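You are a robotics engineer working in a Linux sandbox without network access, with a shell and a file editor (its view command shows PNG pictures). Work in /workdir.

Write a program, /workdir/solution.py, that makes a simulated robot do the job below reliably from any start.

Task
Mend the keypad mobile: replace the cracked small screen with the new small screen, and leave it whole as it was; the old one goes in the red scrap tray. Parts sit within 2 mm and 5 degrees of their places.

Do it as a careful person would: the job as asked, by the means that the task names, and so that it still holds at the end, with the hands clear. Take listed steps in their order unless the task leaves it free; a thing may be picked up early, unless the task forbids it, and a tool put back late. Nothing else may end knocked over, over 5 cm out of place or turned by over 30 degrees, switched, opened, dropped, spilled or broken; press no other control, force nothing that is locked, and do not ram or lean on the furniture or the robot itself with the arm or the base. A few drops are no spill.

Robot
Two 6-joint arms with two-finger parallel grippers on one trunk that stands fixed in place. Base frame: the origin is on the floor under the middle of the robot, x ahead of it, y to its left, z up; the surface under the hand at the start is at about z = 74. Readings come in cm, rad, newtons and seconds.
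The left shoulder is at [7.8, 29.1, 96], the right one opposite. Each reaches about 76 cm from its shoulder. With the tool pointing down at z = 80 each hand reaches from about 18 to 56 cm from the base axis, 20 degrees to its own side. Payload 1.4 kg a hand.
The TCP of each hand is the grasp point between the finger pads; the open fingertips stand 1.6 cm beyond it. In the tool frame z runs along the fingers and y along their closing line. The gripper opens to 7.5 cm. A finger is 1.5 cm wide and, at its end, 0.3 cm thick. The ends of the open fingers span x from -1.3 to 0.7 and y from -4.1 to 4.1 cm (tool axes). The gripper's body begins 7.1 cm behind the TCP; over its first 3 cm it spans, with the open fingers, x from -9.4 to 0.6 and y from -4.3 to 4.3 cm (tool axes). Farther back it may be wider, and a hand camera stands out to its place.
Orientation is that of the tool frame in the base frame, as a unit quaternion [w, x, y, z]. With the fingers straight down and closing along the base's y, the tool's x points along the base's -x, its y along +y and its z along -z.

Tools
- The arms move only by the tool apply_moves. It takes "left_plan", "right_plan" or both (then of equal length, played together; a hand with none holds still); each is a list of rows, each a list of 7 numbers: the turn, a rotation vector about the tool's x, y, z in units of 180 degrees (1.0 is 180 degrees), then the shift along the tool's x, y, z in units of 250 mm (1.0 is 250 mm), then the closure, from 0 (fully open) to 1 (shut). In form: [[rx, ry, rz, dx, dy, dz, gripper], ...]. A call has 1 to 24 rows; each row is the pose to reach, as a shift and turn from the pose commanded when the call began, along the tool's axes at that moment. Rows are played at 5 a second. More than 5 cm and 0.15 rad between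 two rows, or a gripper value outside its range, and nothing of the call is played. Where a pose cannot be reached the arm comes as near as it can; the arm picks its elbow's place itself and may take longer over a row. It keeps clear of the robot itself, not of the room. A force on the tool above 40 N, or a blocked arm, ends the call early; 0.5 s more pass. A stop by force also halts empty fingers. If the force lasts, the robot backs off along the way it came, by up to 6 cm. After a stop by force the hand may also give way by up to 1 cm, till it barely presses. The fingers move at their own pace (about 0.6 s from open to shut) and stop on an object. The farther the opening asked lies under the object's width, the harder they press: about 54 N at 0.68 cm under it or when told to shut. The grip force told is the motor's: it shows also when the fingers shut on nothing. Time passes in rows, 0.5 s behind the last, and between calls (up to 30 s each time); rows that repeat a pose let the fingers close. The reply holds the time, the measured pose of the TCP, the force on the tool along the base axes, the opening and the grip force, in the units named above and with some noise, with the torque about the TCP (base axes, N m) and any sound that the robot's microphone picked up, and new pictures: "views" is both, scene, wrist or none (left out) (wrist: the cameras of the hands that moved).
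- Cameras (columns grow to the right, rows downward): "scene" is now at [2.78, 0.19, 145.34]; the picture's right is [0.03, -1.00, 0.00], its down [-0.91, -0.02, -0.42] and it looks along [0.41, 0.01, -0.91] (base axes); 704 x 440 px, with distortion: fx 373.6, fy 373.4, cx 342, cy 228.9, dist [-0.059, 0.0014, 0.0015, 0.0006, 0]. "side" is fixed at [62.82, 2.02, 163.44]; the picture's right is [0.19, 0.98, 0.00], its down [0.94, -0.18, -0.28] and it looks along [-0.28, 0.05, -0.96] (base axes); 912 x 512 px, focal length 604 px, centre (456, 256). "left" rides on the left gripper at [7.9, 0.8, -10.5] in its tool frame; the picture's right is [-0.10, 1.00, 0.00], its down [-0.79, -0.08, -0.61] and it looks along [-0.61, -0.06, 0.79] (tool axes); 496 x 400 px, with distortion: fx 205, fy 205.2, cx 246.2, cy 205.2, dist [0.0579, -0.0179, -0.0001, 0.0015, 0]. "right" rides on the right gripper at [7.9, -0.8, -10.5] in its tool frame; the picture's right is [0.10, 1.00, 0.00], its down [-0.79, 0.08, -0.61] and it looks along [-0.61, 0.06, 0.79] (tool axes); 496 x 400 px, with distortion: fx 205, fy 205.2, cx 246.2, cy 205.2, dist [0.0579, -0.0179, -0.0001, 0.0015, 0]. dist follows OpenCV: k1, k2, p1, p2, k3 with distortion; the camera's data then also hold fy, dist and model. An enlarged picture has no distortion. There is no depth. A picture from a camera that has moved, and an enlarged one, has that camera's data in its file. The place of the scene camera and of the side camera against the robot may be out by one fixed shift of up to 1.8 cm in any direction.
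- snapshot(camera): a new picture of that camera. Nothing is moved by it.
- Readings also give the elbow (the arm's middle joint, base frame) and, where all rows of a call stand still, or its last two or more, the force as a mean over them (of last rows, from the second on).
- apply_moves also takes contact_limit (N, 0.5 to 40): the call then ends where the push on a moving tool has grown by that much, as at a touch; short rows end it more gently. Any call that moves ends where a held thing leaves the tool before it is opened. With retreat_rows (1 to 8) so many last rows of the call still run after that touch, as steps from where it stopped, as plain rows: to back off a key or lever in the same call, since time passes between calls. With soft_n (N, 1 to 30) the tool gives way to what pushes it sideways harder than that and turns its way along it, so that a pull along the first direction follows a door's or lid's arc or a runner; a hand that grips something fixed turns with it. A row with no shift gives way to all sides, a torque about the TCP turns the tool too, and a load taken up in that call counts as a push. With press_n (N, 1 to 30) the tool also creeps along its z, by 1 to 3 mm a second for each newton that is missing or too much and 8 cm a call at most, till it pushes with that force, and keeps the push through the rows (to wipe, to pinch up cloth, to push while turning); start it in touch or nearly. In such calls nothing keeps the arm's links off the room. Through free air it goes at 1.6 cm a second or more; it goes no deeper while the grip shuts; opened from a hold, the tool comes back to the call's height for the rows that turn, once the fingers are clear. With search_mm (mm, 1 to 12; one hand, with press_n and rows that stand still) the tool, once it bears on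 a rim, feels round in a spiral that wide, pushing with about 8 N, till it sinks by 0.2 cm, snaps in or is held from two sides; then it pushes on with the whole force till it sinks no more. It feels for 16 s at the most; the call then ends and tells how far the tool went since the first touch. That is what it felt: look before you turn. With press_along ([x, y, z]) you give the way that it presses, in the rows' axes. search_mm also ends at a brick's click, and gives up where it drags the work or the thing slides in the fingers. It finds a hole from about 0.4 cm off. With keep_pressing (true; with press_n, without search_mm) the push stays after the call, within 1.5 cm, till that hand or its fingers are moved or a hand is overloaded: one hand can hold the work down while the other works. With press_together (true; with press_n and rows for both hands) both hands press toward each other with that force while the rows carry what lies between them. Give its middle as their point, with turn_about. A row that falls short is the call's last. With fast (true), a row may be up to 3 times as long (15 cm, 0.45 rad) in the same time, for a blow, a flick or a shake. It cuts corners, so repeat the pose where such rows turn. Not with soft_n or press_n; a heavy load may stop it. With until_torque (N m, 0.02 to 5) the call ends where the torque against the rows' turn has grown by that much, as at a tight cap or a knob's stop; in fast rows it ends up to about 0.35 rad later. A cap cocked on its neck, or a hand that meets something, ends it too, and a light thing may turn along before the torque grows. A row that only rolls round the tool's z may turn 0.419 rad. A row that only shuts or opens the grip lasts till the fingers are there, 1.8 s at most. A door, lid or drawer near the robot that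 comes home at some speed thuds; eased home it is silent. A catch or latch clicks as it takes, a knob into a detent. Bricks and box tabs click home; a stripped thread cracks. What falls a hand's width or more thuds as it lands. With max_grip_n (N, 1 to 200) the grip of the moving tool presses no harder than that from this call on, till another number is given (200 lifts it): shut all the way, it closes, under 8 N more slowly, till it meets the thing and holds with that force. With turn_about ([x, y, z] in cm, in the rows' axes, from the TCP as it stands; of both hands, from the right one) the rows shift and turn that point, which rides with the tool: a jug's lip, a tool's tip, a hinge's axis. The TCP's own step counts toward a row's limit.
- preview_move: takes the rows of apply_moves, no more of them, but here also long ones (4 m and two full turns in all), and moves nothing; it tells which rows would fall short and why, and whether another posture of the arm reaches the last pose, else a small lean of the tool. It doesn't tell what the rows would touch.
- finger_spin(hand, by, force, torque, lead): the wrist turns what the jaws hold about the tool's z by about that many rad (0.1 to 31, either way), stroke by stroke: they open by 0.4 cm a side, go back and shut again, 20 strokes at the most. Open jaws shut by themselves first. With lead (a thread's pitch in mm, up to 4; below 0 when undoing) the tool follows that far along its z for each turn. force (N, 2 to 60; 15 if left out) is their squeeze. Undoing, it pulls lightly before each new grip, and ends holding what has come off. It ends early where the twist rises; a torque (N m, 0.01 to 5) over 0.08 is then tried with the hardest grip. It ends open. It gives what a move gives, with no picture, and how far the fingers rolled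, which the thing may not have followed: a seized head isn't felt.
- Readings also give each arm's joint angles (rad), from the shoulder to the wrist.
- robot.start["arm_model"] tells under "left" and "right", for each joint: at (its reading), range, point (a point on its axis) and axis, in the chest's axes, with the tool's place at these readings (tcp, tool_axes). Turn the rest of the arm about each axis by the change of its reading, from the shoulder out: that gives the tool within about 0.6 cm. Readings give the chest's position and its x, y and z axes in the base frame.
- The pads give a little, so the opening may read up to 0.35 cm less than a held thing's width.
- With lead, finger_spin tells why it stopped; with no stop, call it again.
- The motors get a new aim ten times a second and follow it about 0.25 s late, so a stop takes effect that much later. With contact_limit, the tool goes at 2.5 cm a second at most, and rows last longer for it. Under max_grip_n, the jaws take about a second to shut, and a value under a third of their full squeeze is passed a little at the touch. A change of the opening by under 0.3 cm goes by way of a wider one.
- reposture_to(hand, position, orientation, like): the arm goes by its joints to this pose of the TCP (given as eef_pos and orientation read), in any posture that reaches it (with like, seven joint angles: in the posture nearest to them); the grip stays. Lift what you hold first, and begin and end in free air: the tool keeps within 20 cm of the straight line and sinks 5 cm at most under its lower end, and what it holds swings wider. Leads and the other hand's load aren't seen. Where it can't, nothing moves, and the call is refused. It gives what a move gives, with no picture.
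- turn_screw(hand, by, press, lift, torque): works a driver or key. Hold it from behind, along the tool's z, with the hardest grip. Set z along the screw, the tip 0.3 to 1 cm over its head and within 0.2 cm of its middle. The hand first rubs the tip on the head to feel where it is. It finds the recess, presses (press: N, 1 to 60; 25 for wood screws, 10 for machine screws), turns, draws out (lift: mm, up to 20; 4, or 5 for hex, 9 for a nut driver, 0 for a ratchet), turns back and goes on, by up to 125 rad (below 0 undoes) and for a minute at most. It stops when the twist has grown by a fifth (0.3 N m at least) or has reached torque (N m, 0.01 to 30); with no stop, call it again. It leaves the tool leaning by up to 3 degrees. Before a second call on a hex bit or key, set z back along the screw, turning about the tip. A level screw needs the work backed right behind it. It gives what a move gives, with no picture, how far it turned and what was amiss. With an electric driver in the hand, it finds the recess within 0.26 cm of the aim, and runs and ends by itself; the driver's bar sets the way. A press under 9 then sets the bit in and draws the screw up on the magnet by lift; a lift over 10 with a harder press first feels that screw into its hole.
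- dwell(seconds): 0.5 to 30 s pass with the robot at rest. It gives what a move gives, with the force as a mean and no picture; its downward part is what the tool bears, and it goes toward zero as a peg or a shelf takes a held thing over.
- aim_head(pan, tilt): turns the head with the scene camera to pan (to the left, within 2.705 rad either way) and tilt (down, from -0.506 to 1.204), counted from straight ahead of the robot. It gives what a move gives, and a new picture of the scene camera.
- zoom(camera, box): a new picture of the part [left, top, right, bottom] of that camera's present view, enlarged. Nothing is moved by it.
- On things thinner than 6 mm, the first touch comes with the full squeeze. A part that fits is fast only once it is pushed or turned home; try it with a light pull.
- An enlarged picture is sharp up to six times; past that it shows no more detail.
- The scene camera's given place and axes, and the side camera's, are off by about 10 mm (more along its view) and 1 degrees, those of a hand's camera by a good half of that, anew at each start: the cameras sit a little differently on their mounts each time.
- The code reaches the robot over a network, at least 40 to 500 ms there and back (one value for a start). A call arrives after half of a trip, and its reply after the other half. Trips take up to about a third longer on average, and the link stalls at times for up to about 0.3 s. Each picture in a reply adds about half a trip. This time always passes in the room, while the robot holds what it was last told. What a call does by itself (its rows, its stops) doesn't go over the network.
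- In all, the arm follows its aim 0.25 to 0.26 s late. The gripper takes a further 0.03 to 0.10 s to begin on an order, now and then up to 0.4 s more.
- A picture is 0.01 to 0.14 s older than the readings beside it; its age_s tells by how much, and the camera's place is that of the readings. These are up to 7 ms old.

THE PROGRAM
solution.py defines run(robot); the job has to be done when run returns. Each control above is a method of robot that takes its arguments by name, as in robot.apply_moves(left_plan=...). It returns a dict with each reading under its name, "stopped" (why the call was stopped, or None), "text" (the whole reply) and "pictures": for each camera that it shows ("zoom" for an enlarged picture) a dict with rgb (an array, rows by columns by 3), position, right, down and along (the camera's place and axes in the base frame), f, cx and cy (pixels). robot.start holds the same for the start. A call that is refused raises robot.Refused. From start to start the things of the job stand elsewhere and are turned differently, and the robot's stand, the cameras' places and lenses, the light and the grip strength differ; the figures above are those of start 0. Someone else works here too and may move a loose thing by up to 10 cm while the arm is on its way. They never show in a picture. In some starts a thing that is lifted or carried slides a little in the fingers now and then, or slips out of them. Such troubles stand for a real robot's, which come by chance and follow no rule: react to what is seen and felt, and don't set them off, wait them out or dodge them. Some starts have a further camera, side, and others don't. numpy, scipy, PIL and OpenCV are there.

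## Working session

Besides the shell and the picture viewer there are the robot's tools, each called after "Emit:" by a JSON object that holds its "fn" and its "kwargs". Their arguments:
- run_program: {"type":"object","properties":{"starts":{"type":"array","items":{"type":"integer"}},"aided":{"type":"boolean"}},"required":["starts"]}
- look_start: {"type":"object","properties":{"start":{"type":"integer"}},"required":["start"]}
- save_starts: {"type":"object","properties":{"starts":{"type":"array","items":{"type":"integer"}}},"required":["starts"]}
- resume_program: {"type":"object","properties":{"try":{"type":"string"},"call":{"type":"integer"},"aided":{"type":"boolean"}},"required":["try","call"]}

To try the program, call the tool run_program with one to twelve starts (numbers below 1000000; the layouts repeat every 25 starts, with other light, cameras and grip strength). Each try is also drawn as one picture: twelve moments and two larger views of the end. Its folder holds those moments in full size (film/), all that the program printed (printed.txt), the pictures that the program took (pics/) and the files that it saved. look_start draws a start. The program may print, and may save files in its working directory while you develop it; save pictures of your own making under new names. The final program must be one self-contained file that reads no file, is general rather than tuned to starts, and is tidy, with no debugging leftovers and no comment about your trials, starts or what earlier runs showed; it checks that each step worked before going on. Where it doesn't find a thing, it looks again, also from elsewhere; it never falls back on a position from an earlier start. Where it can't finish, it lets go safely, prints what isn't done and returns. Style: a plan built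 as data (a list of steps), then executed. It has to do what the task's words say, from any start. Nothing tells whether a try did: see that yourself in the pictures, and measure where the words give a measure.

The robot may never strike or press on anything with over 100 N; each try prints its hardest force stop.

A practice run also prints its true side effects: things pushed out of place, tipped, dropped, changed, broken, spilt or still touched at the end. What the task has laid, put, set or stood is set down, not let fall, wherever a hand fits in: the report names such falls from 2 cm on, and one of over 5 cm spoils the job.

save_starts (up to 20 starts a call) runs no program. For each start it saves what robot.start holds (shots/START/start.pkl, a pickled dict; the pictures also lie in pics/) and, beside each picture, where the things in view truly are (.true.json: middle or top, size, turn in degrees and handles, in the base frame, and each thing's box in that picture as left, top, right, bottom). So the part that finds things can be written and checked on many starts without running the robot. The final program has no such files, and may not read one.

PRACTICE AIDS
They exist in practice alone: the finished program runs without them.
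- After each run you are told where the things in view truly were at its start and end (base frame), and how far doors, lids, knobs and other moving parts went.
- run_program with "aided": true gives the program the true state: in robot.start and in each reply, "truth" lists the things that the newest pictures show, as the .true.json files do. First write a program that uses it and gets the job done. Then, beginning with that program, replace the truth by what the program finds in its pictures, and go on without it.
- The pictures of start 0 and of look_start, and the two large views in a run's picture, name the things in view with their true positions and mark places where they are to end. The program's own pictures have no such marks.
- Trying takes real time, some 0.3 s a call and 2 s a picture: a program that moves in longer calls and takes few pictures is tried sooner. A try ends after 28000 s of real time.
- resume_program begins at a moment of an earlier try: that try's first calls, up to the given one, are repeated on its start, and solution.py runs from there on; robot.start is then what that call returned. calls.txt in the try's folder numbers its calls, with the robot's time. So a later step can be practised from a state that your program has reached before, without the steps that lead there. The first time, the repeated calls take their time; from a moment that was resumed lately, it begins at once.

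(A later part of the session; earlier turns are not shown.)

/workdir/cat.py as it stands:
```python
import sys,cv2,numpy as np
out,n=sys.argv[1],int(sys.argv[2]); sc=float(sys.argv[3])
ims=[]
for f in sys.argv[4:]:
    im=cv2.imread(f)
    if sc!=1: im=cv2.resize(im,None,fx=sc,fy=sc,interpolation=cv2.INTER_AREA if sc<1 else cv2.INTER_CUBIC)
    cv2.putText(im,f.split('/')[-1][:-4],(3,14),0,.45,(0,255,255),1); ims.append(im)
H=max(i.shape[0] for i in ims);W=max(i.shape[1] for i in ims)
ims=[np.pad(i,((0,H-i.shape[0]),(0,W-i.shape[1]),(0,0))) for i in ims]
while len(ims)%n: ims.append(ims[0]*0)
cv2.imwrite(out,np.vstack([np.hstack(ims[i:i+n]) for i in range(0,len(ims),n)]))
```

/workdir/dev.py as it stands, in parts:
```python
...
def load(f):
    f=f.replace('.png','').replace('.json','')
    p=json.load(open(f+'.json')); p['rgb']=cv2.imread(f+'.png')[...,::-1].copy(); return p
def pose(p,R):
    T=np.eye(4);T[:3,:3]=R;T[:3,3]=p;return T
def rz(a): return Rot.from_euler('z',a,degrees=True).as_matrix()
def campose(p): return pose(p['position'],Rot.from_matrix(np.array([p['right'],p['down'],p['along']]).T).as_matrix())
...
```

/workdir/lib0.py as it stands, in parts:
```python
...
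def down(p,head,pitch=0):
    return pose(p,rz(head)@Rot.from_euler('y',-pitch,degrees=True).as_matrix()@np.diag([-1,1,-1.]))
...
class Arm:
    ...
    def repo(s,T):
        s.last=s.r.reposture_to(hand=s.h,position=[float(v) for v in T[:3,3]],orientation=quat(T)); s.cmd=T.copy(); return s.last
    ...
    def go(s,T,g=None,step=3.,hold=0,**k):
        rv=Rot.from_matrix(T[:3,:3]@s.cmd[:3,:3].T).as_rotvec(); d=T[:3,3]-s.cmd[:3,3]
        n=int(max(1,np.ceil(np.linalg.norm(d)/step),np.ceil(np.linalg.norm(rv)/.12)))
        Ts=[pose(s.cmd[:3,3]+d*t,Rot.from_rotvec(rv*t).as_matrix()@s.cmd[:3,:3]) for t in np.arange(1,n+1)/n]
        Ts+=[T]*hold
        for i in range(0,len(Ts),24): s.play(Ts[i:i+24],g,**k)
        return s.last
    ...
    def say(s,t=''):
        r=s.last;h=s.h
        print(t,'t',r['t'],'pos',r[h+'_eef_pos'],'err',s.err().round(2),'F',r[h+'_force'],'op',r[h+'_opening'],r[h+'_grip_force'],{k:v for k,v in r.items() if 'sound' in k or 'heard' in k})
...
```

View /workdir/v/a.png

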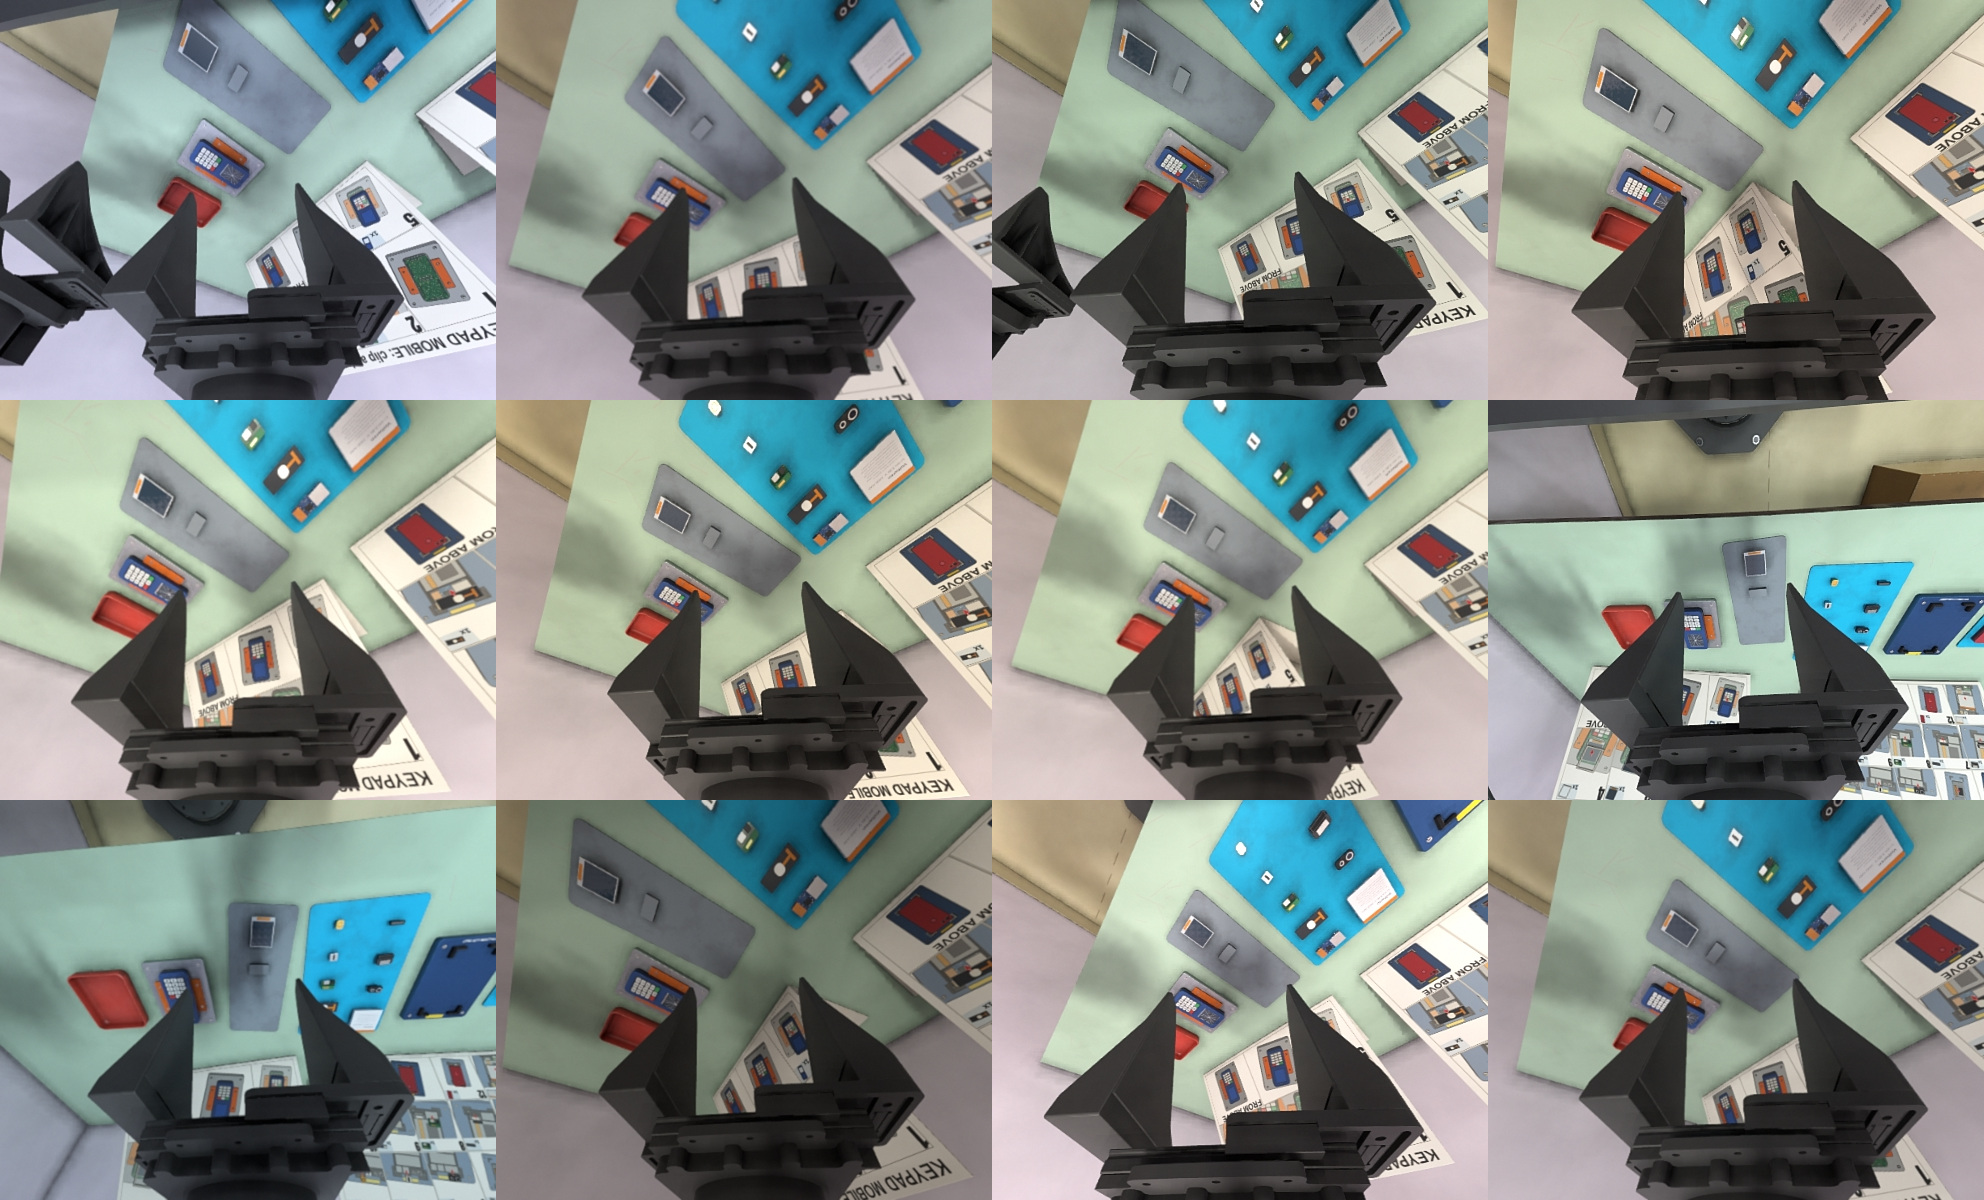

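```bash
cd /workdir; cat > vis.py <<'E'
import numpy as np, cv2
from scipy.spatial.transform import Rotation as Rot
from dev import *
inv=np.linalg.inv
CH=dict(light=(1/3,1/3,1/3),orange=(1,0,-1),blue=(-1,0,1),green=(-.5,1,-.5),red=(1,-1,0),key=(.5,.5,0))
def ring(cx,cy,lx,ly,r,n,sides='abcdr'):
    """points and outward normals; n=(nx,ny,ncorner)"""
    P=[];N=[]
    hx,hy=lx/2-r,ly/2-r
    tx=(np.arange(n[0])+.5)/max(n[0],1)*2-1; ty=(np.arange(n[1])+.5)/max(n[1],1)*2-1
    for s,sg in(('a',1),('b',-1)):
        if s in sides: P+=[(t*hx,sg*ly/2) for t in tx];N+=[(0,sg)]*n[0]
    for s,sg in(('c',1),('d',-1)):
        if s in sides: P+=[(sg*lx/2,t*hy) for t in ty];N+=[(sg,0)]*n[1]
    if 'r' in sides:
        for a in (np.arange(4*n[2])+.5)/max(4*n[2],1)*2*np.pi:
            c,s=np.cos(a),np.sin(a); P.append((np.sign(c)*hx+r*c,np.sign(s)*hy+r*s));N.append((c,s))
    return np.array(P)+(cx,cy),np.array(N,float)
def edges(PN,prof,ch,sign=1,hole=False,tag='',reach=.2):
    P,N=PN; n=len(P); prof=list(prof)+[prof[-1]]*(4-len(prof))
    return dict(P=P,N=-N if hole else N,prof=np.tile(np.array(prof,float),(n,1,1)),ch=np.tile(sign*np.array(CH[ch]),(n,1)),tag=np.array([tag]*n),reach=np.full(n,reach))
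def join(E): return {k:np.concatenate([e[k] for e in E]) for k in E[0]}
def sub(E,m): return {k:v[m] for k,v in E.items()}
def project(p,X): return X[...,:2]/X[...,2:]*p['f']+(p['cx'],p['cy'])
def apply(T,X): return X@T[:3,:3].T+T[:3,3]
def silhouette(E,T):
    c=inv(T)[:3,3]; a=((c[:2]-E['P'])*E['N']).sum(1)[:,None]
    d,z=E['prof'][...,0],E['prof'][...,1]
    i=np.argmax(d+(d-a)*z/(c[2]-z),1); k=np.arange(len(i))
    X=np.c_[E['P']+E['N']*d[k,i][:,None],z[k,i]]
    return X
def image_edges(p,E,T,X=None):
    if X is None: X=silhouette(E,T)
    N=np.c_[E['N'],0*X[:,0]]; t=np.c_[-N[:,1],N[:,0],N[:,2]]
    u=project(p,apply(T,X)); tt=project(p,apply(T,X+.01*t))-u; nn=project(p,apply(T,X+.01*N))-u
    n=np.c_[tt[:,1],-tt[:,0]]; n/=np.linalg.norm(n,axis=1)[:,None]; g=(n*nn).sum(1); n*=np.sign(g)[:,None]
    return X,u,n,np.abs(g)*100
def behind(X,c,box,margin=.08):
    cx,cy,lx,ly,r,z0,z1=box; hid=np.zeros(len(X),bool)
    for z in np.linspace(z0,z1,5):
        t=(z-X[:,2])/(c[2]-X[:,2]); Q=X[:,:2]+(c[:2]-X[:,:2])*t[:,None]
        q=np.abs(Q-(cx,cy))-(lx/2-r,ly/2-r)
        hid|=(t>0)&(np.linalg.norm(np.maximum(q,0),axis=1)+np.minimum(q.max(1),0)<r+margin)
    return hid
def search(img,u,n,ch,R,low=6):
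    Rm=int(np.ceil(R.max()))+2; s=np.arange(-Rm,Rm+.01,.5)
    t=np.c_[-n[:,1],n[:,0]]; v=0
    for o in(-1,0,1):
        q=(u+o*t)[:,None]+n[:,None]*s[None,:,None]
        v=v+(cv2.remap(img,q[...,0].astype('f4'),q[...,1].astype('f4'),cv2.INTER_LINEAR,borderMode=cv2.BORDER_REPLICATE)*ch[:,None]).sum(2)/3
    g=(v[:,:-4]+v[:,1:-3]-v[:,3:-1]-v[:,4:])/2; s=s[2:-2]
    peak=(g[:,1:-1]>=g[:,:-2])&(g[:,1:-1]>g[:,2:])&(np.abs(s[1:-1])<=R[:,None])
    sc=np.where(peak,g[:,1:-1]*np.exp(-.5*(s[1:-1]/R[:,None])**2),-1); i=sc.argmax(1)+1; k=np.arange(len(i))
    a,b,c=g[k,i-1],g[k,i],g[k,i+1]
    d=s[i]+.25*(a-c)/np.minimum(a-2*b+c,-1e-6)
    H,W=img.shape[:2]
    ok=(sc.max(1)>0)&(b>low)&(u[:,0]>3)&(u[:,0]<W-4)&(u[:,1]>3)&(u[:,1]<H-4)
    return d,b,ok
def delta(x): return pose(x[:3],Rot.from_rotvec(x[3:]).as_matrix())
def fit(p,E,T,hide=None,scales=(1,.6,.3,.2),prior=(1,1,1,.2,.2,.2)):
    img=p['rgb'].astype('f4'); T=T.copy()
    for sc in scales:
        X,u,n,g=image_edges(p,E,T)
        R=np.maximum(E['reach']*sc*g,2.)
        d,b,ok=search(img,u,n,E['ch'],R)
        if hide: ok&=~hide(E,X,u,T)
        q=u+n*d[:,None]; w0=ok*np.minimum(b/30,1)
        for it in range(5):
            Y=apply(T,X); r=((q-project(p,Y))*n).sum(1)
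            a=np.c_[n,-(n*Y[:,:2]).sum(1)/Y[:,2]]*p['f']/Y[:,2:]@T[:3,:3]
            J=np.c_[a,np.cross(X,a)]
            s=max(1.5*np.median(np.abs(r[ok])),.3)
            w=w0/(1+(r/s/1.5)**2)**2/s**2
            T=T@delta(np.linalg.solve((J.T*w)@J+np.diag(1/np.array(prior)**2),(J.T*w)@r))
    return T,dict(q=q,n=n,ok=ok,r=r,s=s,u=u,w=w*s*s)
def show(p,f,k=2):
    im=cv2.resize(p['rgb'][...,::-1],None,fx=k,fy=k,interpolation=cv2.INTER_CUBIC)
    for u,ok,r in zip(f['u'],f['ok'],f['r']):
        cv2.circle(im,tuple(int(v) for v in((u+.5)*k-.5)*16),16,(0,255,0) if ok and abs(r)<.8 else (0,0,255) if ok else (255,255,0),-1,cv2.LINE_AA,4)
    return im
E
cat > ba1.py <<'E'
from vis import *
from scipy.optimize import least_squares
PAR=dict(pl=14.,pw=10.4,pz=1.1,pz0=0.,psx=6.,psy=4.3,psr=.3,psz=1.12,cl=7.,cy=4.,cz=1.4,csx=2.4,csy=3.3,csr=.24,csz=1.42,kx=-2.6,ky=0.,kpx=.8,kpy=1.1,kl=.7,kw=1.0,kz=2.6,kz0=2.5,
  vl=11.2,vw=4.8,vr=.9,vz0=1.6,vz=2.4,vx=0.,vy=0.,w1x=-2.6,w1l=4.15,w1w=3.6,w2x=2.8,w2l=4.,w2w=3.15,wz=2.5,wz0=2.4,ex=5.2)
def model(a):
    E=[edges(ring(0,0,a['pl'],a['pw'],.5,(20,16,0)),[(0,0),(0,a['pz'])],'green',-1,tag='plate',reach=.5)]
    for s in(1,-1):
        E.append(edges(ring(0,s*(a['cy']-.8),a['cl'],1.6,.2,(24,5,0),'cd'+('a' if s>0 else 'b')),[(0,a['pz']),(0,a['cz'])],'orange',tag='clamp',reach=.5))
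        for t in(1,-1):
            E.append(edges(ring(t*a['csx'],s*a['csy'],2*a['csr'],2*a['csr'],a['csr'],(0,0,3)),[(0,a['cz']),(0,a['csz'])],'orange',-1,tag='screw',reach=.3))
    for i in range(-2,3):
        for j in(-1,0,1):
            if i==2 and j: continue
            E.append(edges(ring(a['kx']+i*a['kpx'],a['ky']+j*a['kpy'],a['kl'],a['kw'],.15,(2,3,0)),[(0,a['kz0']),(0,a['kz'])],'light',tag='key',reach=.3))
    x,y=a['vx'],a['vy']
    E.append(edges(ring(x,y,a['vl'],a['vw'],a['vr'],(30,12,4)),[(0,a['vz0']),(0,a['vz'])],'blue',tag='cover',reach=.5))
    E.append(edges(ring(x+a['w1x'],y,a['w1l'],a['w1w'],.3,(12,12,0)),[(0,a['wz0']),(0,a['wz'])],'blue',hole=True,tag='win1',reach=.3))
    E.append(edges(ring(x+a['w2x'],y,a['w2l'],a['w2w'],.2,(12,12,0)),[(0,a['wz0']),(0,a['wz'])],'blue',hole=True,tag='win2',reach=.3))
    return join(E)
def hide(E,X,u,T):
    return np.isin(E['tag'],['plate','clamp','screw'])&behind(X,inv(T)[:3,3],(0,0,11.2,4.8,.9,1.1,2.5))
def keyinit(p,T):
    # align on the red and green keys and the clamps
    im=p['rgb'].astype(float); r,g,b=im.transpose(2,0,1)
    m=((g>r*1.35)&(g>b*1.2)&(g>70)).astype('u1'); n,l,st,c=cv2.connectedComponentsWithStats(m); i=1+st[1:,4].argmax()
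    X=apply(T,np.array([-1,1.1,2.6])); u=project(p,X); T=T.copy(); T[:2,3]+=(c[i]-u)*X[2]/p['f']; return T
if __name__=='__main__':
    F=[f'runs/005_start0/pics/{i:03d}_zoom' for i in(5,10,14,21,26,30)]+[f'runs/004_start0/pics/{i:03d}_zoom' for i in(5,7,10)]
    Ps=[load(f) for f in F]; Tw=pose([38.4,9.4,74],rz(45)); a=dict(PAR); Ts=[]
    for p in Ps:
        T=keyinit(p,inv(campose(p))@Tw)
        E=model(a); big=sub(E,np.isin(E['tag'],['plate','clamp','cover']))
        T,f=fit(p,big,T,hide,(2,1.5,1,.5)); T,f=fit(p,E,T,hide); Ts.append(T)
    free=[k for k in PAR if k not in('psx','psy','psr','psz','pz0','ex','vl','wz')]
    for rnd in range(5):
        E=model(a); fs=[]
        for i,p in enumerate(Ps): Ts[i],f=fit(p,E,Ts[i],hide,(.4,.25)); fs.append(f)
        def res(x):
            b=dict(a); b.update(zip(free,x)); E=model(b); o=[]
            for i,(p,f) in enumerate(zip(Ps,fs)):
                T=Ts[i]@delta(x[len(free)+6*i:][:6]); o.append((((f['q']-project(p,apply(T,silhouette(E,T))))*f['n']).sum(1))[f['ok']])
            return np.concatenate(o+[(x[:len(free)]-[PAR[k] for k in free])*.5])
        o=least_squares(res,np.r_[[a[k] for k in free],np.zeros(6*len(Ps))],loss='cauchy',f_scale=.4,max_nfev=10)
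        a.update(zip(free,o.x)); Ts=[T@delta(o.x[len(free)+6*i:][:6]) for i,T in enumerate(Ts)]
    print({k:round(float(v),3) for k,v in a.items()})
    ims=[]
    for p,T in zip(Ps,Ts):
        T,f=fit(p,model(a),T,hide,(.25,)); W=campose(p)@T; D=inv(Tw)@W
        print(round(f['s'],2),f['ok'].mean().round(2),D[:3,3],Rot.from_matrix(D[:3,:3]).as_rotvec(degrees=True),{t:round(float(np.median(np.abs(f['r'][f['ok']&(E['tag']==t)]))),2) for t in map(str,np.unique(E['tag']))}); ims.append(show(p,f))
    cv2.imwrite('v/a.png',np.vstack([np.hstack([ims[i][:780] for i in(1,2)]),np.hstack([ims[i][:780] for i in(3,5)])]))
E
time python3 ba1.py
```

```text
{'pl': 13.961, 'pw': 10.376, 'pz': 1.046, 'pz0': 0.0, 'psx': 6.0, 'psy': 4.3, 'psr': 0.3, 'psz': 1.12, 'cl': 6.933, 'cy': 3.997, 'cz': 1.416, 'csx': 2.405, 'csy': 3.308, 'csr': 0.231, 'csz': 1.48, 'kx': -2.615, 'ky': 0.004, 'kpx': 0.803, 'kpy': 1.123, 'kl': 0.676, 'kw': 1.026, 'kz': 2.581, 'kz0': 2.581, 'vl': 11.2, 'vw': 4.803, 'vr': 0.865, 'vz0': 1.593, 'vz': 2.483, 'vx': 0.0, 'vy': -0.0, 'w1x': -2.614, 'w1l': 4.181, 'w1w': 3.582, 'w2x': 2.694, 'w2l': 3.945, 'w2w': 3.133, 'wz': 2.5, 'wz0': 2.499, 'ex': 5.2}
0.3 0.96 [ 0.385  0.527 -0.894] [4.695 2.355 1.7  ] {'clamp': 0.08, 'cover': 0.09, 'key': 0.08, 'plate': 0.19, 'screw': 0.1, 'win1': 0.13, 'win2': 0.06}
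0.3 0.95 [ 1.036  0.293 -0.923] [3.477 1.733 1.938] {'clamp': 0.05, 'cover': 0.13, 'key': 0.11, 'plate': 0.12, 'screw': 0.07, 'win1': 0.08, 'win2': 0.06}
0.3 0.94 [ 1.781  0.35  -0.646] [2.682 0.83  1.845] {'clamp': 0.09, 'cover': 0.12, 'key': 0.11, 'plate': 0.18, 'screw': 0.11, 'win1': 0.14, 'win2': 0.12}
0.3 0.94 [-0.007  1.359 -0.937] [ 3.675 -0.02   1.826] {'clamp': 0.06, 'cover': 0.12, 'key': 0.12, 'plate': 0.09, 'screw': 0.09, 'win1': 0.16, 'win2': 0.32}
0.3 0.94 [-0.757  1.423 -0.515] [4.69  1.019 1.487] {'clamp': 0.1, 'cover': 0.14, 'key': 0.19, 'plate': 0.15, 'screw': 0.13, 'win1': 0.15, 'win2': 0.17}
0.3 0.92 [-0.104 -0.007 -0.651] [4.015 1.33  1.815] {'clamp': 0.61, 'cover': 0.16, 'key': 0.13, 'plate': 0.13, 'screw': 0.12, 'win1': 0.13, 'win2': 0.1}
0.3 0.94 [ 0.988  0.707 -0.994] [3.475 1.614 1.847] {'clamp': 0.06, 'cover': 0.1, 'key': 0.06, 'plate': 0.1, 'screw': 0.07, 'win1': 0.07, 'win2': 0.09}
0.3 0.94 [ 0.994  0.469 -1.009] [3.537 1.569 1.793] {'clamp': 0.05, 'cover': 0.11, 'key': 0.07, 'plate': 0.08, 'screw': 0.07, 'win1': 0.05, 'win2': 0.12}
0.3 0.92 [ 1.107  0.331 -1.006] [3.512 1.534 1.889] {'clamp': 0.07, 'cover': 0.13, 'key': 0.1, 'plate': 0.13, 'screw': 0.06, 'win1': 0.08, 'win2': 0.11}
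real	0m40.687s
user	0m42.481s
sys	0m0.789s
```

View /workdir/v/a.png

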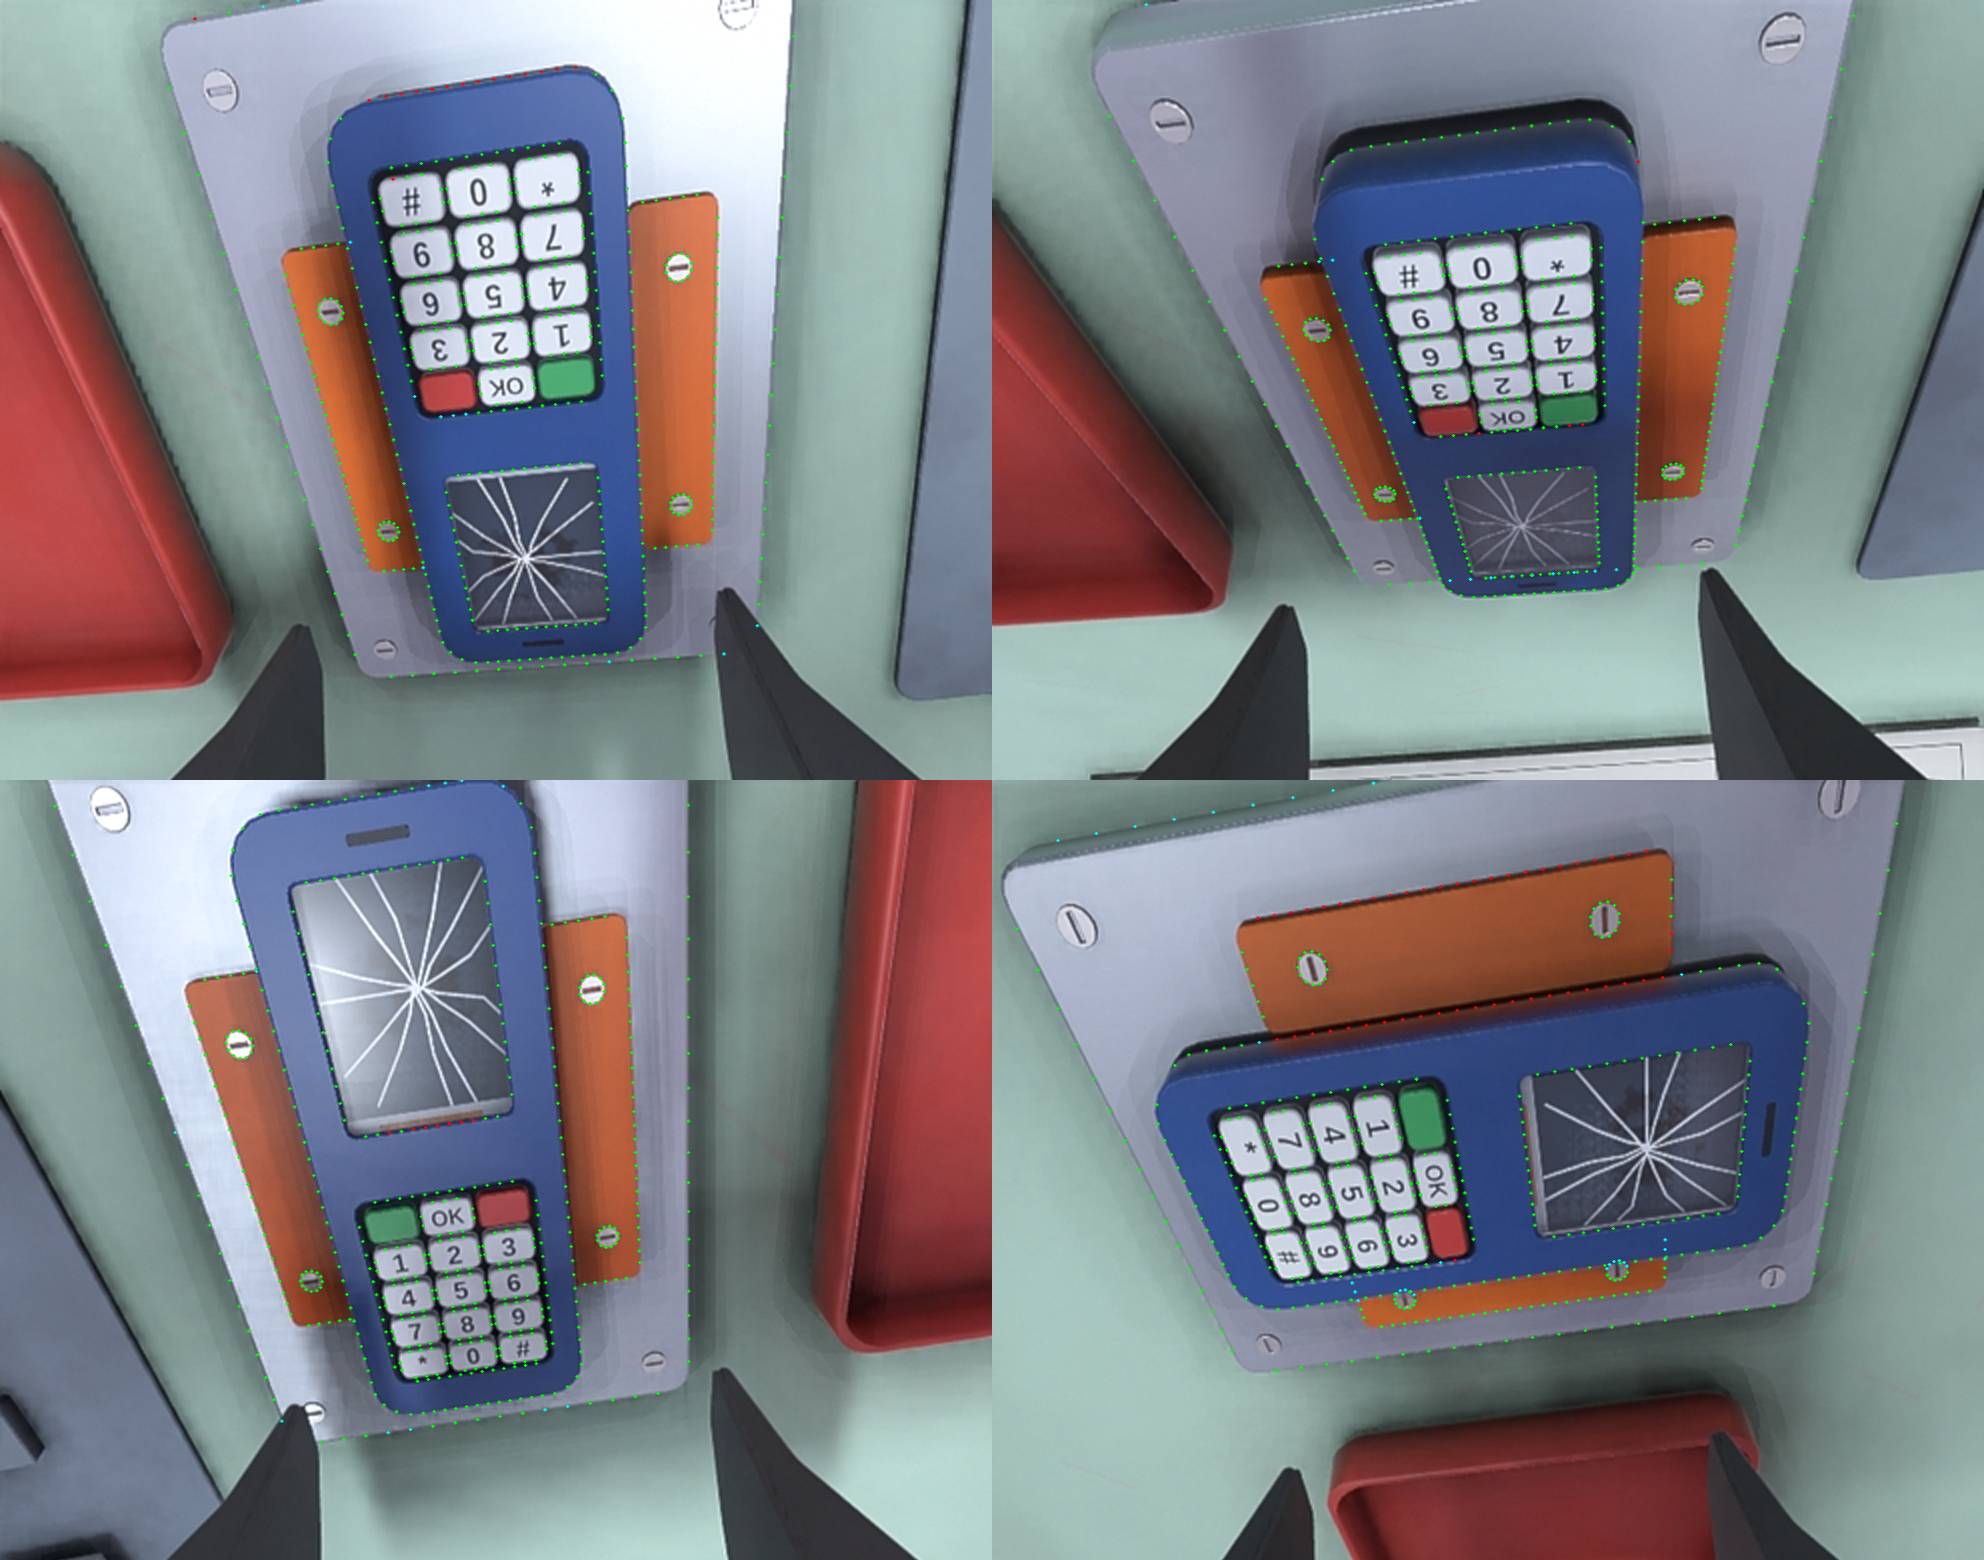

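```bash
cd /workdir; cat lib0.py - > solution.py <<'E'
def run(robot):
    L=Arm(robot,'left');R=Arm(robot,'right')
    R.repo(down([30,-35,100],0)); L.repo(down([30,35,100],0))
    for A,p,h in((L,[43,-2,84],-45),(R,[40,-22,84],0)):
        try: A.repo(down(p,h,-20))
        except robot.Refused as e: print(e); continue
        for g in (0,.4,.8):
            A.go(A.cmd,g=g,hold=3); A.say()
            robot.zoom(camera=A.h,box=[140,150,352,320])
            if g==.8: robot.zoom(camera=A.h,box=[205,165,287,231])
        A.repo(down([30,35 if A is L else -35,100],0))
E
```

```text
(no output)
```

Emit:
{"fn": "run_program", "kwargs": {"starts": [7,8,14,21]}}

```text
start 7: the program ran to its end; ended at 16 s after 12 calls; force stops 0; side effects: none; picture: runs/006_start7/film.png
truly, at the start (base frame, cm): keypad middle [46.2, -5.5, 76.2], turned -90.0 degrees; new small screen middle [34.0, 7.3, 75.2], turned -85.0 degrees; front cover middle [48.8, -5.5, 76.0], turned -90.0 degrees; cracked small screen middle [51.4, -5.5, 76.0], turned -90.0 degrees; scrap top [48.8, -18.5, 74.4], turned -90.0 degrees; parts mat middle [42.7, 8.1, 74.5], turned -85.0 degrees; vibration motor middle [38.1, 21.0, 75.2], turned -93.0 degrees; red scrap tray middle [48.8, -18.5, 75.1], turned -90.0 degrees; earpiece middle [43.1, 21.0, 75.2], turned -87.0 degrees; charging port board middle [48.3, 21.0, 75.2], turned -93.0 degrees; slotted speaker mesh middle [38.7, 29.2, 75.1], turned -90.0 degrees; loudspeaker middle [44.3, 29.2, 75.2], turned -87.0 degrees; parts mat middle [48.3, 25.0, 74.5], turned -90.0 degrees; fingerprint sensor plate middle [53.5, 21.0, 75.0], turned -92.0 degrees; twin camera middle [49.9, 29.2, 75.3], turned -94.0 degrees; small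 main board middle [58.9, 21.0, 75.2], turned -88.0 degrees
truly, at the end (base frame, cm): keypad middle [46.2, -5.5, 76.2], turned -90.0 degrees; new small screen middle [34.0, 7.3, 75.2], turned -85.0 degrees; front cover middle [48.8, -5.5, 76.0], turned -90.0 degrees; cracked small screen middle [51.4, -5.5, 76.0], turned -90.0 degrees; scrap top [48.8, -18.5, 74.4], turned -90.0 degrees; slotted speaker mesh middle [38.7, 29.2, 75.1], turned -90.0 degrees; loudspeaker middle [44.3, 29.2, 75.2], turned -87.0 degrees; vibration motor middle [38.1, 21.0, 75.2], turned -93.0 degrees; earpiece middle [43.1, 21.0, 75.2], turned -87.0 degrees; twin camera middle [49.9, 29.2, 75.3], turned -94.0 degrees; parts mat middle [48.3, 25.0, 74.5], turned -90.0 degrees; charging port board middle [48.3, 21.0, 75.2], turned -93.0 degrees; red scrap tray middle [48.8, -18.5, 75.1], turned -90.0 degrees; fingerprint sensor plate middle [53.5, 21.0, 75.0], turned -92.0 degrees; compact battery middle [57.3, 29.2, 75.3], turned -92.0 degrees; parts mat middle [42.7, 8.1, 74.5], turned -85.0 degrees
it found no way there; nothing moved
 t 7.2 pos [40.03, -21.99, 84.03] err [ 0.03  0.01  0.03  0.04 -0.19  0.23] F [-0.8, -0.2, 1.4] op 7.51 0.0 {}
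 t 9.8 pos [40.04, -21.98, 84.03] err [ 0.04  0.02  0.03 -0.07 -0.3   0.25] F [0.3, -1.0, -0.7] op 4.5 0.1 {}
 t 12.6 pos [40.04, -22.01, 84.02] err [ 0.04 -0.01  0.02  0.02  0.04  0.11] F [-0.2, 0.4, 0.4] op 1.5 0.1 {}

start 8: the program ran to its end; ended at 12 s after 12 calls; force stops 0; side effects: none; picture: runs/006_start8/film.png
truly, at the start (base frame, cm): keypad middle [41.2, -0.5, 76.2], turned -90.0 degrees; new small screen middle [33.3, 14.7, 75.2], turned -97.0 degrees; front cover middle [43.8, -0.5, 76.0], turned -90.0 degrees; cracked small screen middle [46.4, -0.5, 76.0], turned -90.0 degrees; scrap top [43.8, -13.5, 74.4], turned -90.0 degrees; parts mat middle [42.0, 13.7, 74.5], turned -97.0 degrees; vibration motor middle [33.1, 26.0, 75.2], turned -93.0 degrees; earpiece middle [38.1, 26.0, 75.2], turned -87.0 degrees; charging port board middle [43.3, 26.0, 75.2], turned -93.0 degrees; fingerprint sensor plate middle [48.5, 26.0, 75.0], turned -92.0 degrees; slotted speaker mesh middle [33.7, 34.2, 75.1], turned -90.0 degrees; parts mat middle [43.3, 30.0, 74.5], turned -90.0 degrees; red scrap tray middle [43.8, -13.5, 75.1], turned -90.0 degrees; loudspeaker middle [39.3, 34.2, 75.2], turned -87.0 degrees; twin camera middle [44.9, 34.2, 75.3], turned -94.0 degrees; small main board middle [53.9, 26.0, 75.2], turned -88.0 degrees
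truly, at the end (base frame, cm): keypad middle [41.2, -0.5, 76.2], turned -90.0 degrees; new small screen middle [33.3, 14.7, 75.2], turned -97.0 degrees; front cover middle [43.8, -0.5, 76.0], turned -90.0 degrees; cracked small screen middle [46.4, -0.5, 76.0], turned -90.0 degrees; scrap top [43.8, -13.5, 74.4], turned -90.0 degrees; slotted speaker mesh middle [33.7, 34.2, 75.1], turned -90.0 degrees; vibration motor middle [33.1, 26.0, 75.2], turned -93.0 degrees; loudspeaker middle [39.3, 34.2, 75.2], turned -87.0 degrees; earpiece middle [38.1, 26.0, 75.2], turned -87.0 degrees; twin camera middle [44.9, 34.2, 75.3], turned -94.0 degrees; charging port board middle [43.3, 26.0, 75.2], turned -93.0 degrees; parts mat middle [43.3, 30.0, 74.5], turned -90.0 degrees; fingerprint sensor plate middle [48.5, 26.0, 75.0], turned -92.0 degrees; compact battery middle [52.3, 34.2, 75.3], turned -92.0 degrees; parts mat middle [42.0, 13.7, 74.5], turned -97.0 degrees; small main board middle [53.9, 26.0, 75.2], turned -88.0 degrees
it found no way there; nothing moved
 t 5.8 pos [40.05, -22.04, 84.04] err [ 0.05 -0.04  0.04  0.04 -0.19  0.23] F [-1.5, -0.3, 0.8] op 7.5 0.1 {}
 t 7.8 pos [40.05, -22.03, 84.04] err [ 0.05 -0.03  0.04 -0.05 -0.19  0.36] F [-0.7, -0.7, -0.6] op 4.49 0.1 {}
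 t 9.8 pos [40.06, -22.03, 84.04] err [ 0.06 -0.03  0.04 -0.11 -0.19  0.02] F [-0.2, -0.2, -0.1] op 1.5 0.0 {}

start 14: the program ran to its end; ended at 11 s after 12 calls; force stops 0; side effects: none; picture: runs/006_start14/film.png
truly, at the start (base frame, cm): keypad middle [41.2, -0.5, 76.2], turned -90.0 degrees; new small screen middle [32.0, 13.6, 75.2], turned -90.0 degrees; front cover middle [43.8, -0.5, 76.0], turned -90.0 degrees; cracked small screen middle [46.4, -0.5, 76.0], turned -90.0 degrees; scrap top [43.8, -13.5, 74.4], turned -90.0 degrees; red scrap tray middle [43.8, -13.5, 75.1], turned -90.0 degrees; parts mat middle [40.8, 13.7, 74.5], turned -90.0 degrees; vibration motor middle [33.1, 26.0, 75.2], turned -93.0 degrees; earpiece middle [38.1, 26.0, 75.2], turned -87.0 degrees; charging port board middle [43.3, 26.0, 75.2], turned -93.0 degrees; fingerprint sensor plate middle [48.5, 26.0, 75.0], turned -92.0 degrees; slotted speaker mesh middle [33.7, 34.2, 75.1], turned -90.0 degrees; parts mat middle [43.3, 30.0, 74.5], turned -90.0 degrees; loudspeaker middle [39.3, 34.2, 75.2], turned -87.0 degrees; twin camera middle [44.9, 34.2, 75.3], turned -94.0 degrees; small main board middle [53.9, 26.0, 75.2], turned -88.0 degrees
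truly, at the end (base frame, cm): keypad middle [41.2, -0.5, 76.2], turned -90.0 degrees; new small screen middle [32.0, 13.6, 75.2], turned -90.0 degrees; front cover middle [43.8, -0.5, 76.0], turned -90.0 degrees; cracked small screen middle [46.4, -0.5, 76.0], turned -90.0 degrees; scrap top [43.8, -13.5, 74.4], turned -90.0 degrees; slotted speaker mesh middle [33.7, 34.2, 75.1], turned -90.0 degrees; loudspeaker middle [39.3, 34.2, 75.2], turned -87.0 degrees; vibration motor middle [33.1, 26.0, 75.2], turned -93.0 degrees; earpiece middle [38.1, 26.0, 75.2], turned -87.0 degrees; twin camera middle [44.9, 34.2, 75.3], turned -94.0 degrees; charging port board middle [43.3, 26.0, 75.2], turned -93.0 degrees; parts mat middle [43.3, 30.0, 74.5], turned -90.0 degrees; fingerprint sensor plate middle [48.5, 26.0, 75.0], turned -92.0 degrees; compact battery middle [52.3, 34.2, 75.3], turned -92.0 degrees; parts mat middle [40.8, 13.7, 74.5], turned -90.0 degrees; small main board middle [53.9, 26.0, 75.2], turned -88.0 degrees
it found no way there; nothing moved
 t 5.5 pos [40.02, -22.07, 84.09] err [ 0.02 -0.07  0.09  0.13 -0.08  0.09] F [0.6, -0.5, 0.5] op 7.48 0.2 {}
 t 7.3 pos [40.04, -22.03, 84.07] err [ 0.04 -0.03  0.07  0.15 -0.19  0.21] F [-0.8, -0.3, 0.5] op 4.5 0.2 {}
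 t 9.1 pos [40.06, -22.03, 84.06] err [ 0.06 -0.03  0.06  0.13 -0.3   0.09] F [-0.2, 0.5, 0.0] op 1.49 0.1 {}

start 21: the program ran to its end; ended at 12 s after 12 calls; force stops 0; side effects: none; picture: runs/006_start21/film.png
truly, at the start (base frame, cm): keypad middle [46.2, -5.5, 76.2], turned -90.0 degrees; new small screen middle [34.0, 9.3, 75.2], turned -97.0 degrees; front cover middle [48.8, -5.5, 76.0], turned -90.0 degrees; cracked small screen middle [51.4, -5.5, 76.0], turned -90.0 degrees; scrap top [48.8, -18.5, 74.4], turned -90.0 degrees; vibration motor middle [38.1, 21.0, 75.2], turned -93.0 degrees; parts mat middle [42.7, 8.2, 74.5], turned -97.0 degrees; earpiece middle [43.1, 21.0, 75.2], turned -87.0 degrees; red scrap tray middle [48.8, -18.5, 75.1], turned -90.0 degrees; slotted speaker mesh middle [38.7, 29.2, 75.1], turned -90.0 degrees; charging port board middle [48.3, 21.0, 75.2], turned -93.0 degrees; loudspeaker middle [44.3, 29.2, 75.2], turned -87.0 degrees; parts mat middle [48.3, 25.0, 74.5], turned -90.0 degrees; fingerprint sensor plate middle [53.5, 21.0, 75.0], turned -92.0 degrees; twin camera middle [49.9, 29.2, 75.3], turned -94.0 degrees; small main board middle [58.9, 21.0, 75.2], turned -88.0 degrees
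truly, at the end (base frame, cm): keypad middle [46.2, -5.5, 76.2], turned -90.0 degrees; new small screen middle [34.0, 9.3, 75.2], turned -97.0 degrees; front cover middle [48.8, -5.5, 76.0], turned -90.0 degrees; cracked small screen middle [51.4, -5.5, 76.0], turned -90.0 degrees; scrap top [48.8, -18.5, 74.4], turned -90.0 degrees; slotted speaker mesh middle [38.7, 29.2, 75.1], turned -90.0 degrees; loudspeaker middle [44.3, 29.2, 75.2], turned -87.0 degrees; vibration motor middle [38.1, 21.0, 75.2], turned -93.0 degrees; earpiece middle [43.1, 21.0, 75.2], turned -87.0 degrees; twin camera middle [49.9, 29.2, 75.3], turned -94.0 degrees; parts mat middle [48.3, 25.0, 74.5], turned -90.0 degrees; charging port board middle [48.3, 21.0, 75.2], turned -93.0 degrees; red scrap tray middle [48.8, -18.5, 75.1], turned -90.0 degrees; fingerprint sensor plate middle [53.5, 21.0, 75.0], turned -92.0 degrees; compact battery middle [57.3, 29.2, 75.3], turned -92.0 degrees; parts mat middle [42.7, 8.2, 74.5], turned -97.0 degrees
it found no way there; nothing moved
 t 5.8 pos [39.87, -22.04, 83.87] err [-0.13 -0.04 -0.13 -0.11  0.28  0.02] F [-0.9, -0.8, 0.0] op 7.52 0.1 {}
 t 7.8 pos [39.99, -22.03, 84.02] err [-0.01 -0.03  0.02 -0.11  0.15  0.02] F [0.5, 0.1, 0.0] op 4.49 0.1 {}
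 t 9.9 pos [39.99, -22.02, 84.02] err [-0.01 -0.02  0.02 -0.11  0.15  0.02] F [0.1, -0.4, 0.4] op 1.49 0.1 {}
```

```bash
cd /workdir; ls runs; P=$(ls -d runs/*_start8|tail -1)/pics; echo $P; grep -h op runs/*_start8/printed.txt; python3 cat.py v/a.png 4 1 $(ls $P/*zoom.png) $(ls runs/*_start7/pics/*zoom.png | head -4)
```

```text
003_start14
004_start0
005_start0
006_start14
006_start21
006_start7
006_start8
runs/006_start8/pics
 t 5.8 pos [40.05, -22.04, 84.04] err [ 0.05 -0.04  0.04  0.04 -0.19  0.23] F [-1.5, -0.3, 0.8] op 7.5 0.1 {}
 t 7.8 pos [40.05, -22.03, 84.04] err [ 0.05 -0.03  0.04 -0.05 -0.19  0.36] F [-0.7, -0.7, -0.6] op 4.49 0.1 {}
 t 9.8 pos [40.06, -22.03, 84.04] err [ 0.06 -0.03  0.04 -0.11 -0.19  0.02] F [-0.2, -0.2, -0.1] op 1.5 0.0 {}
```

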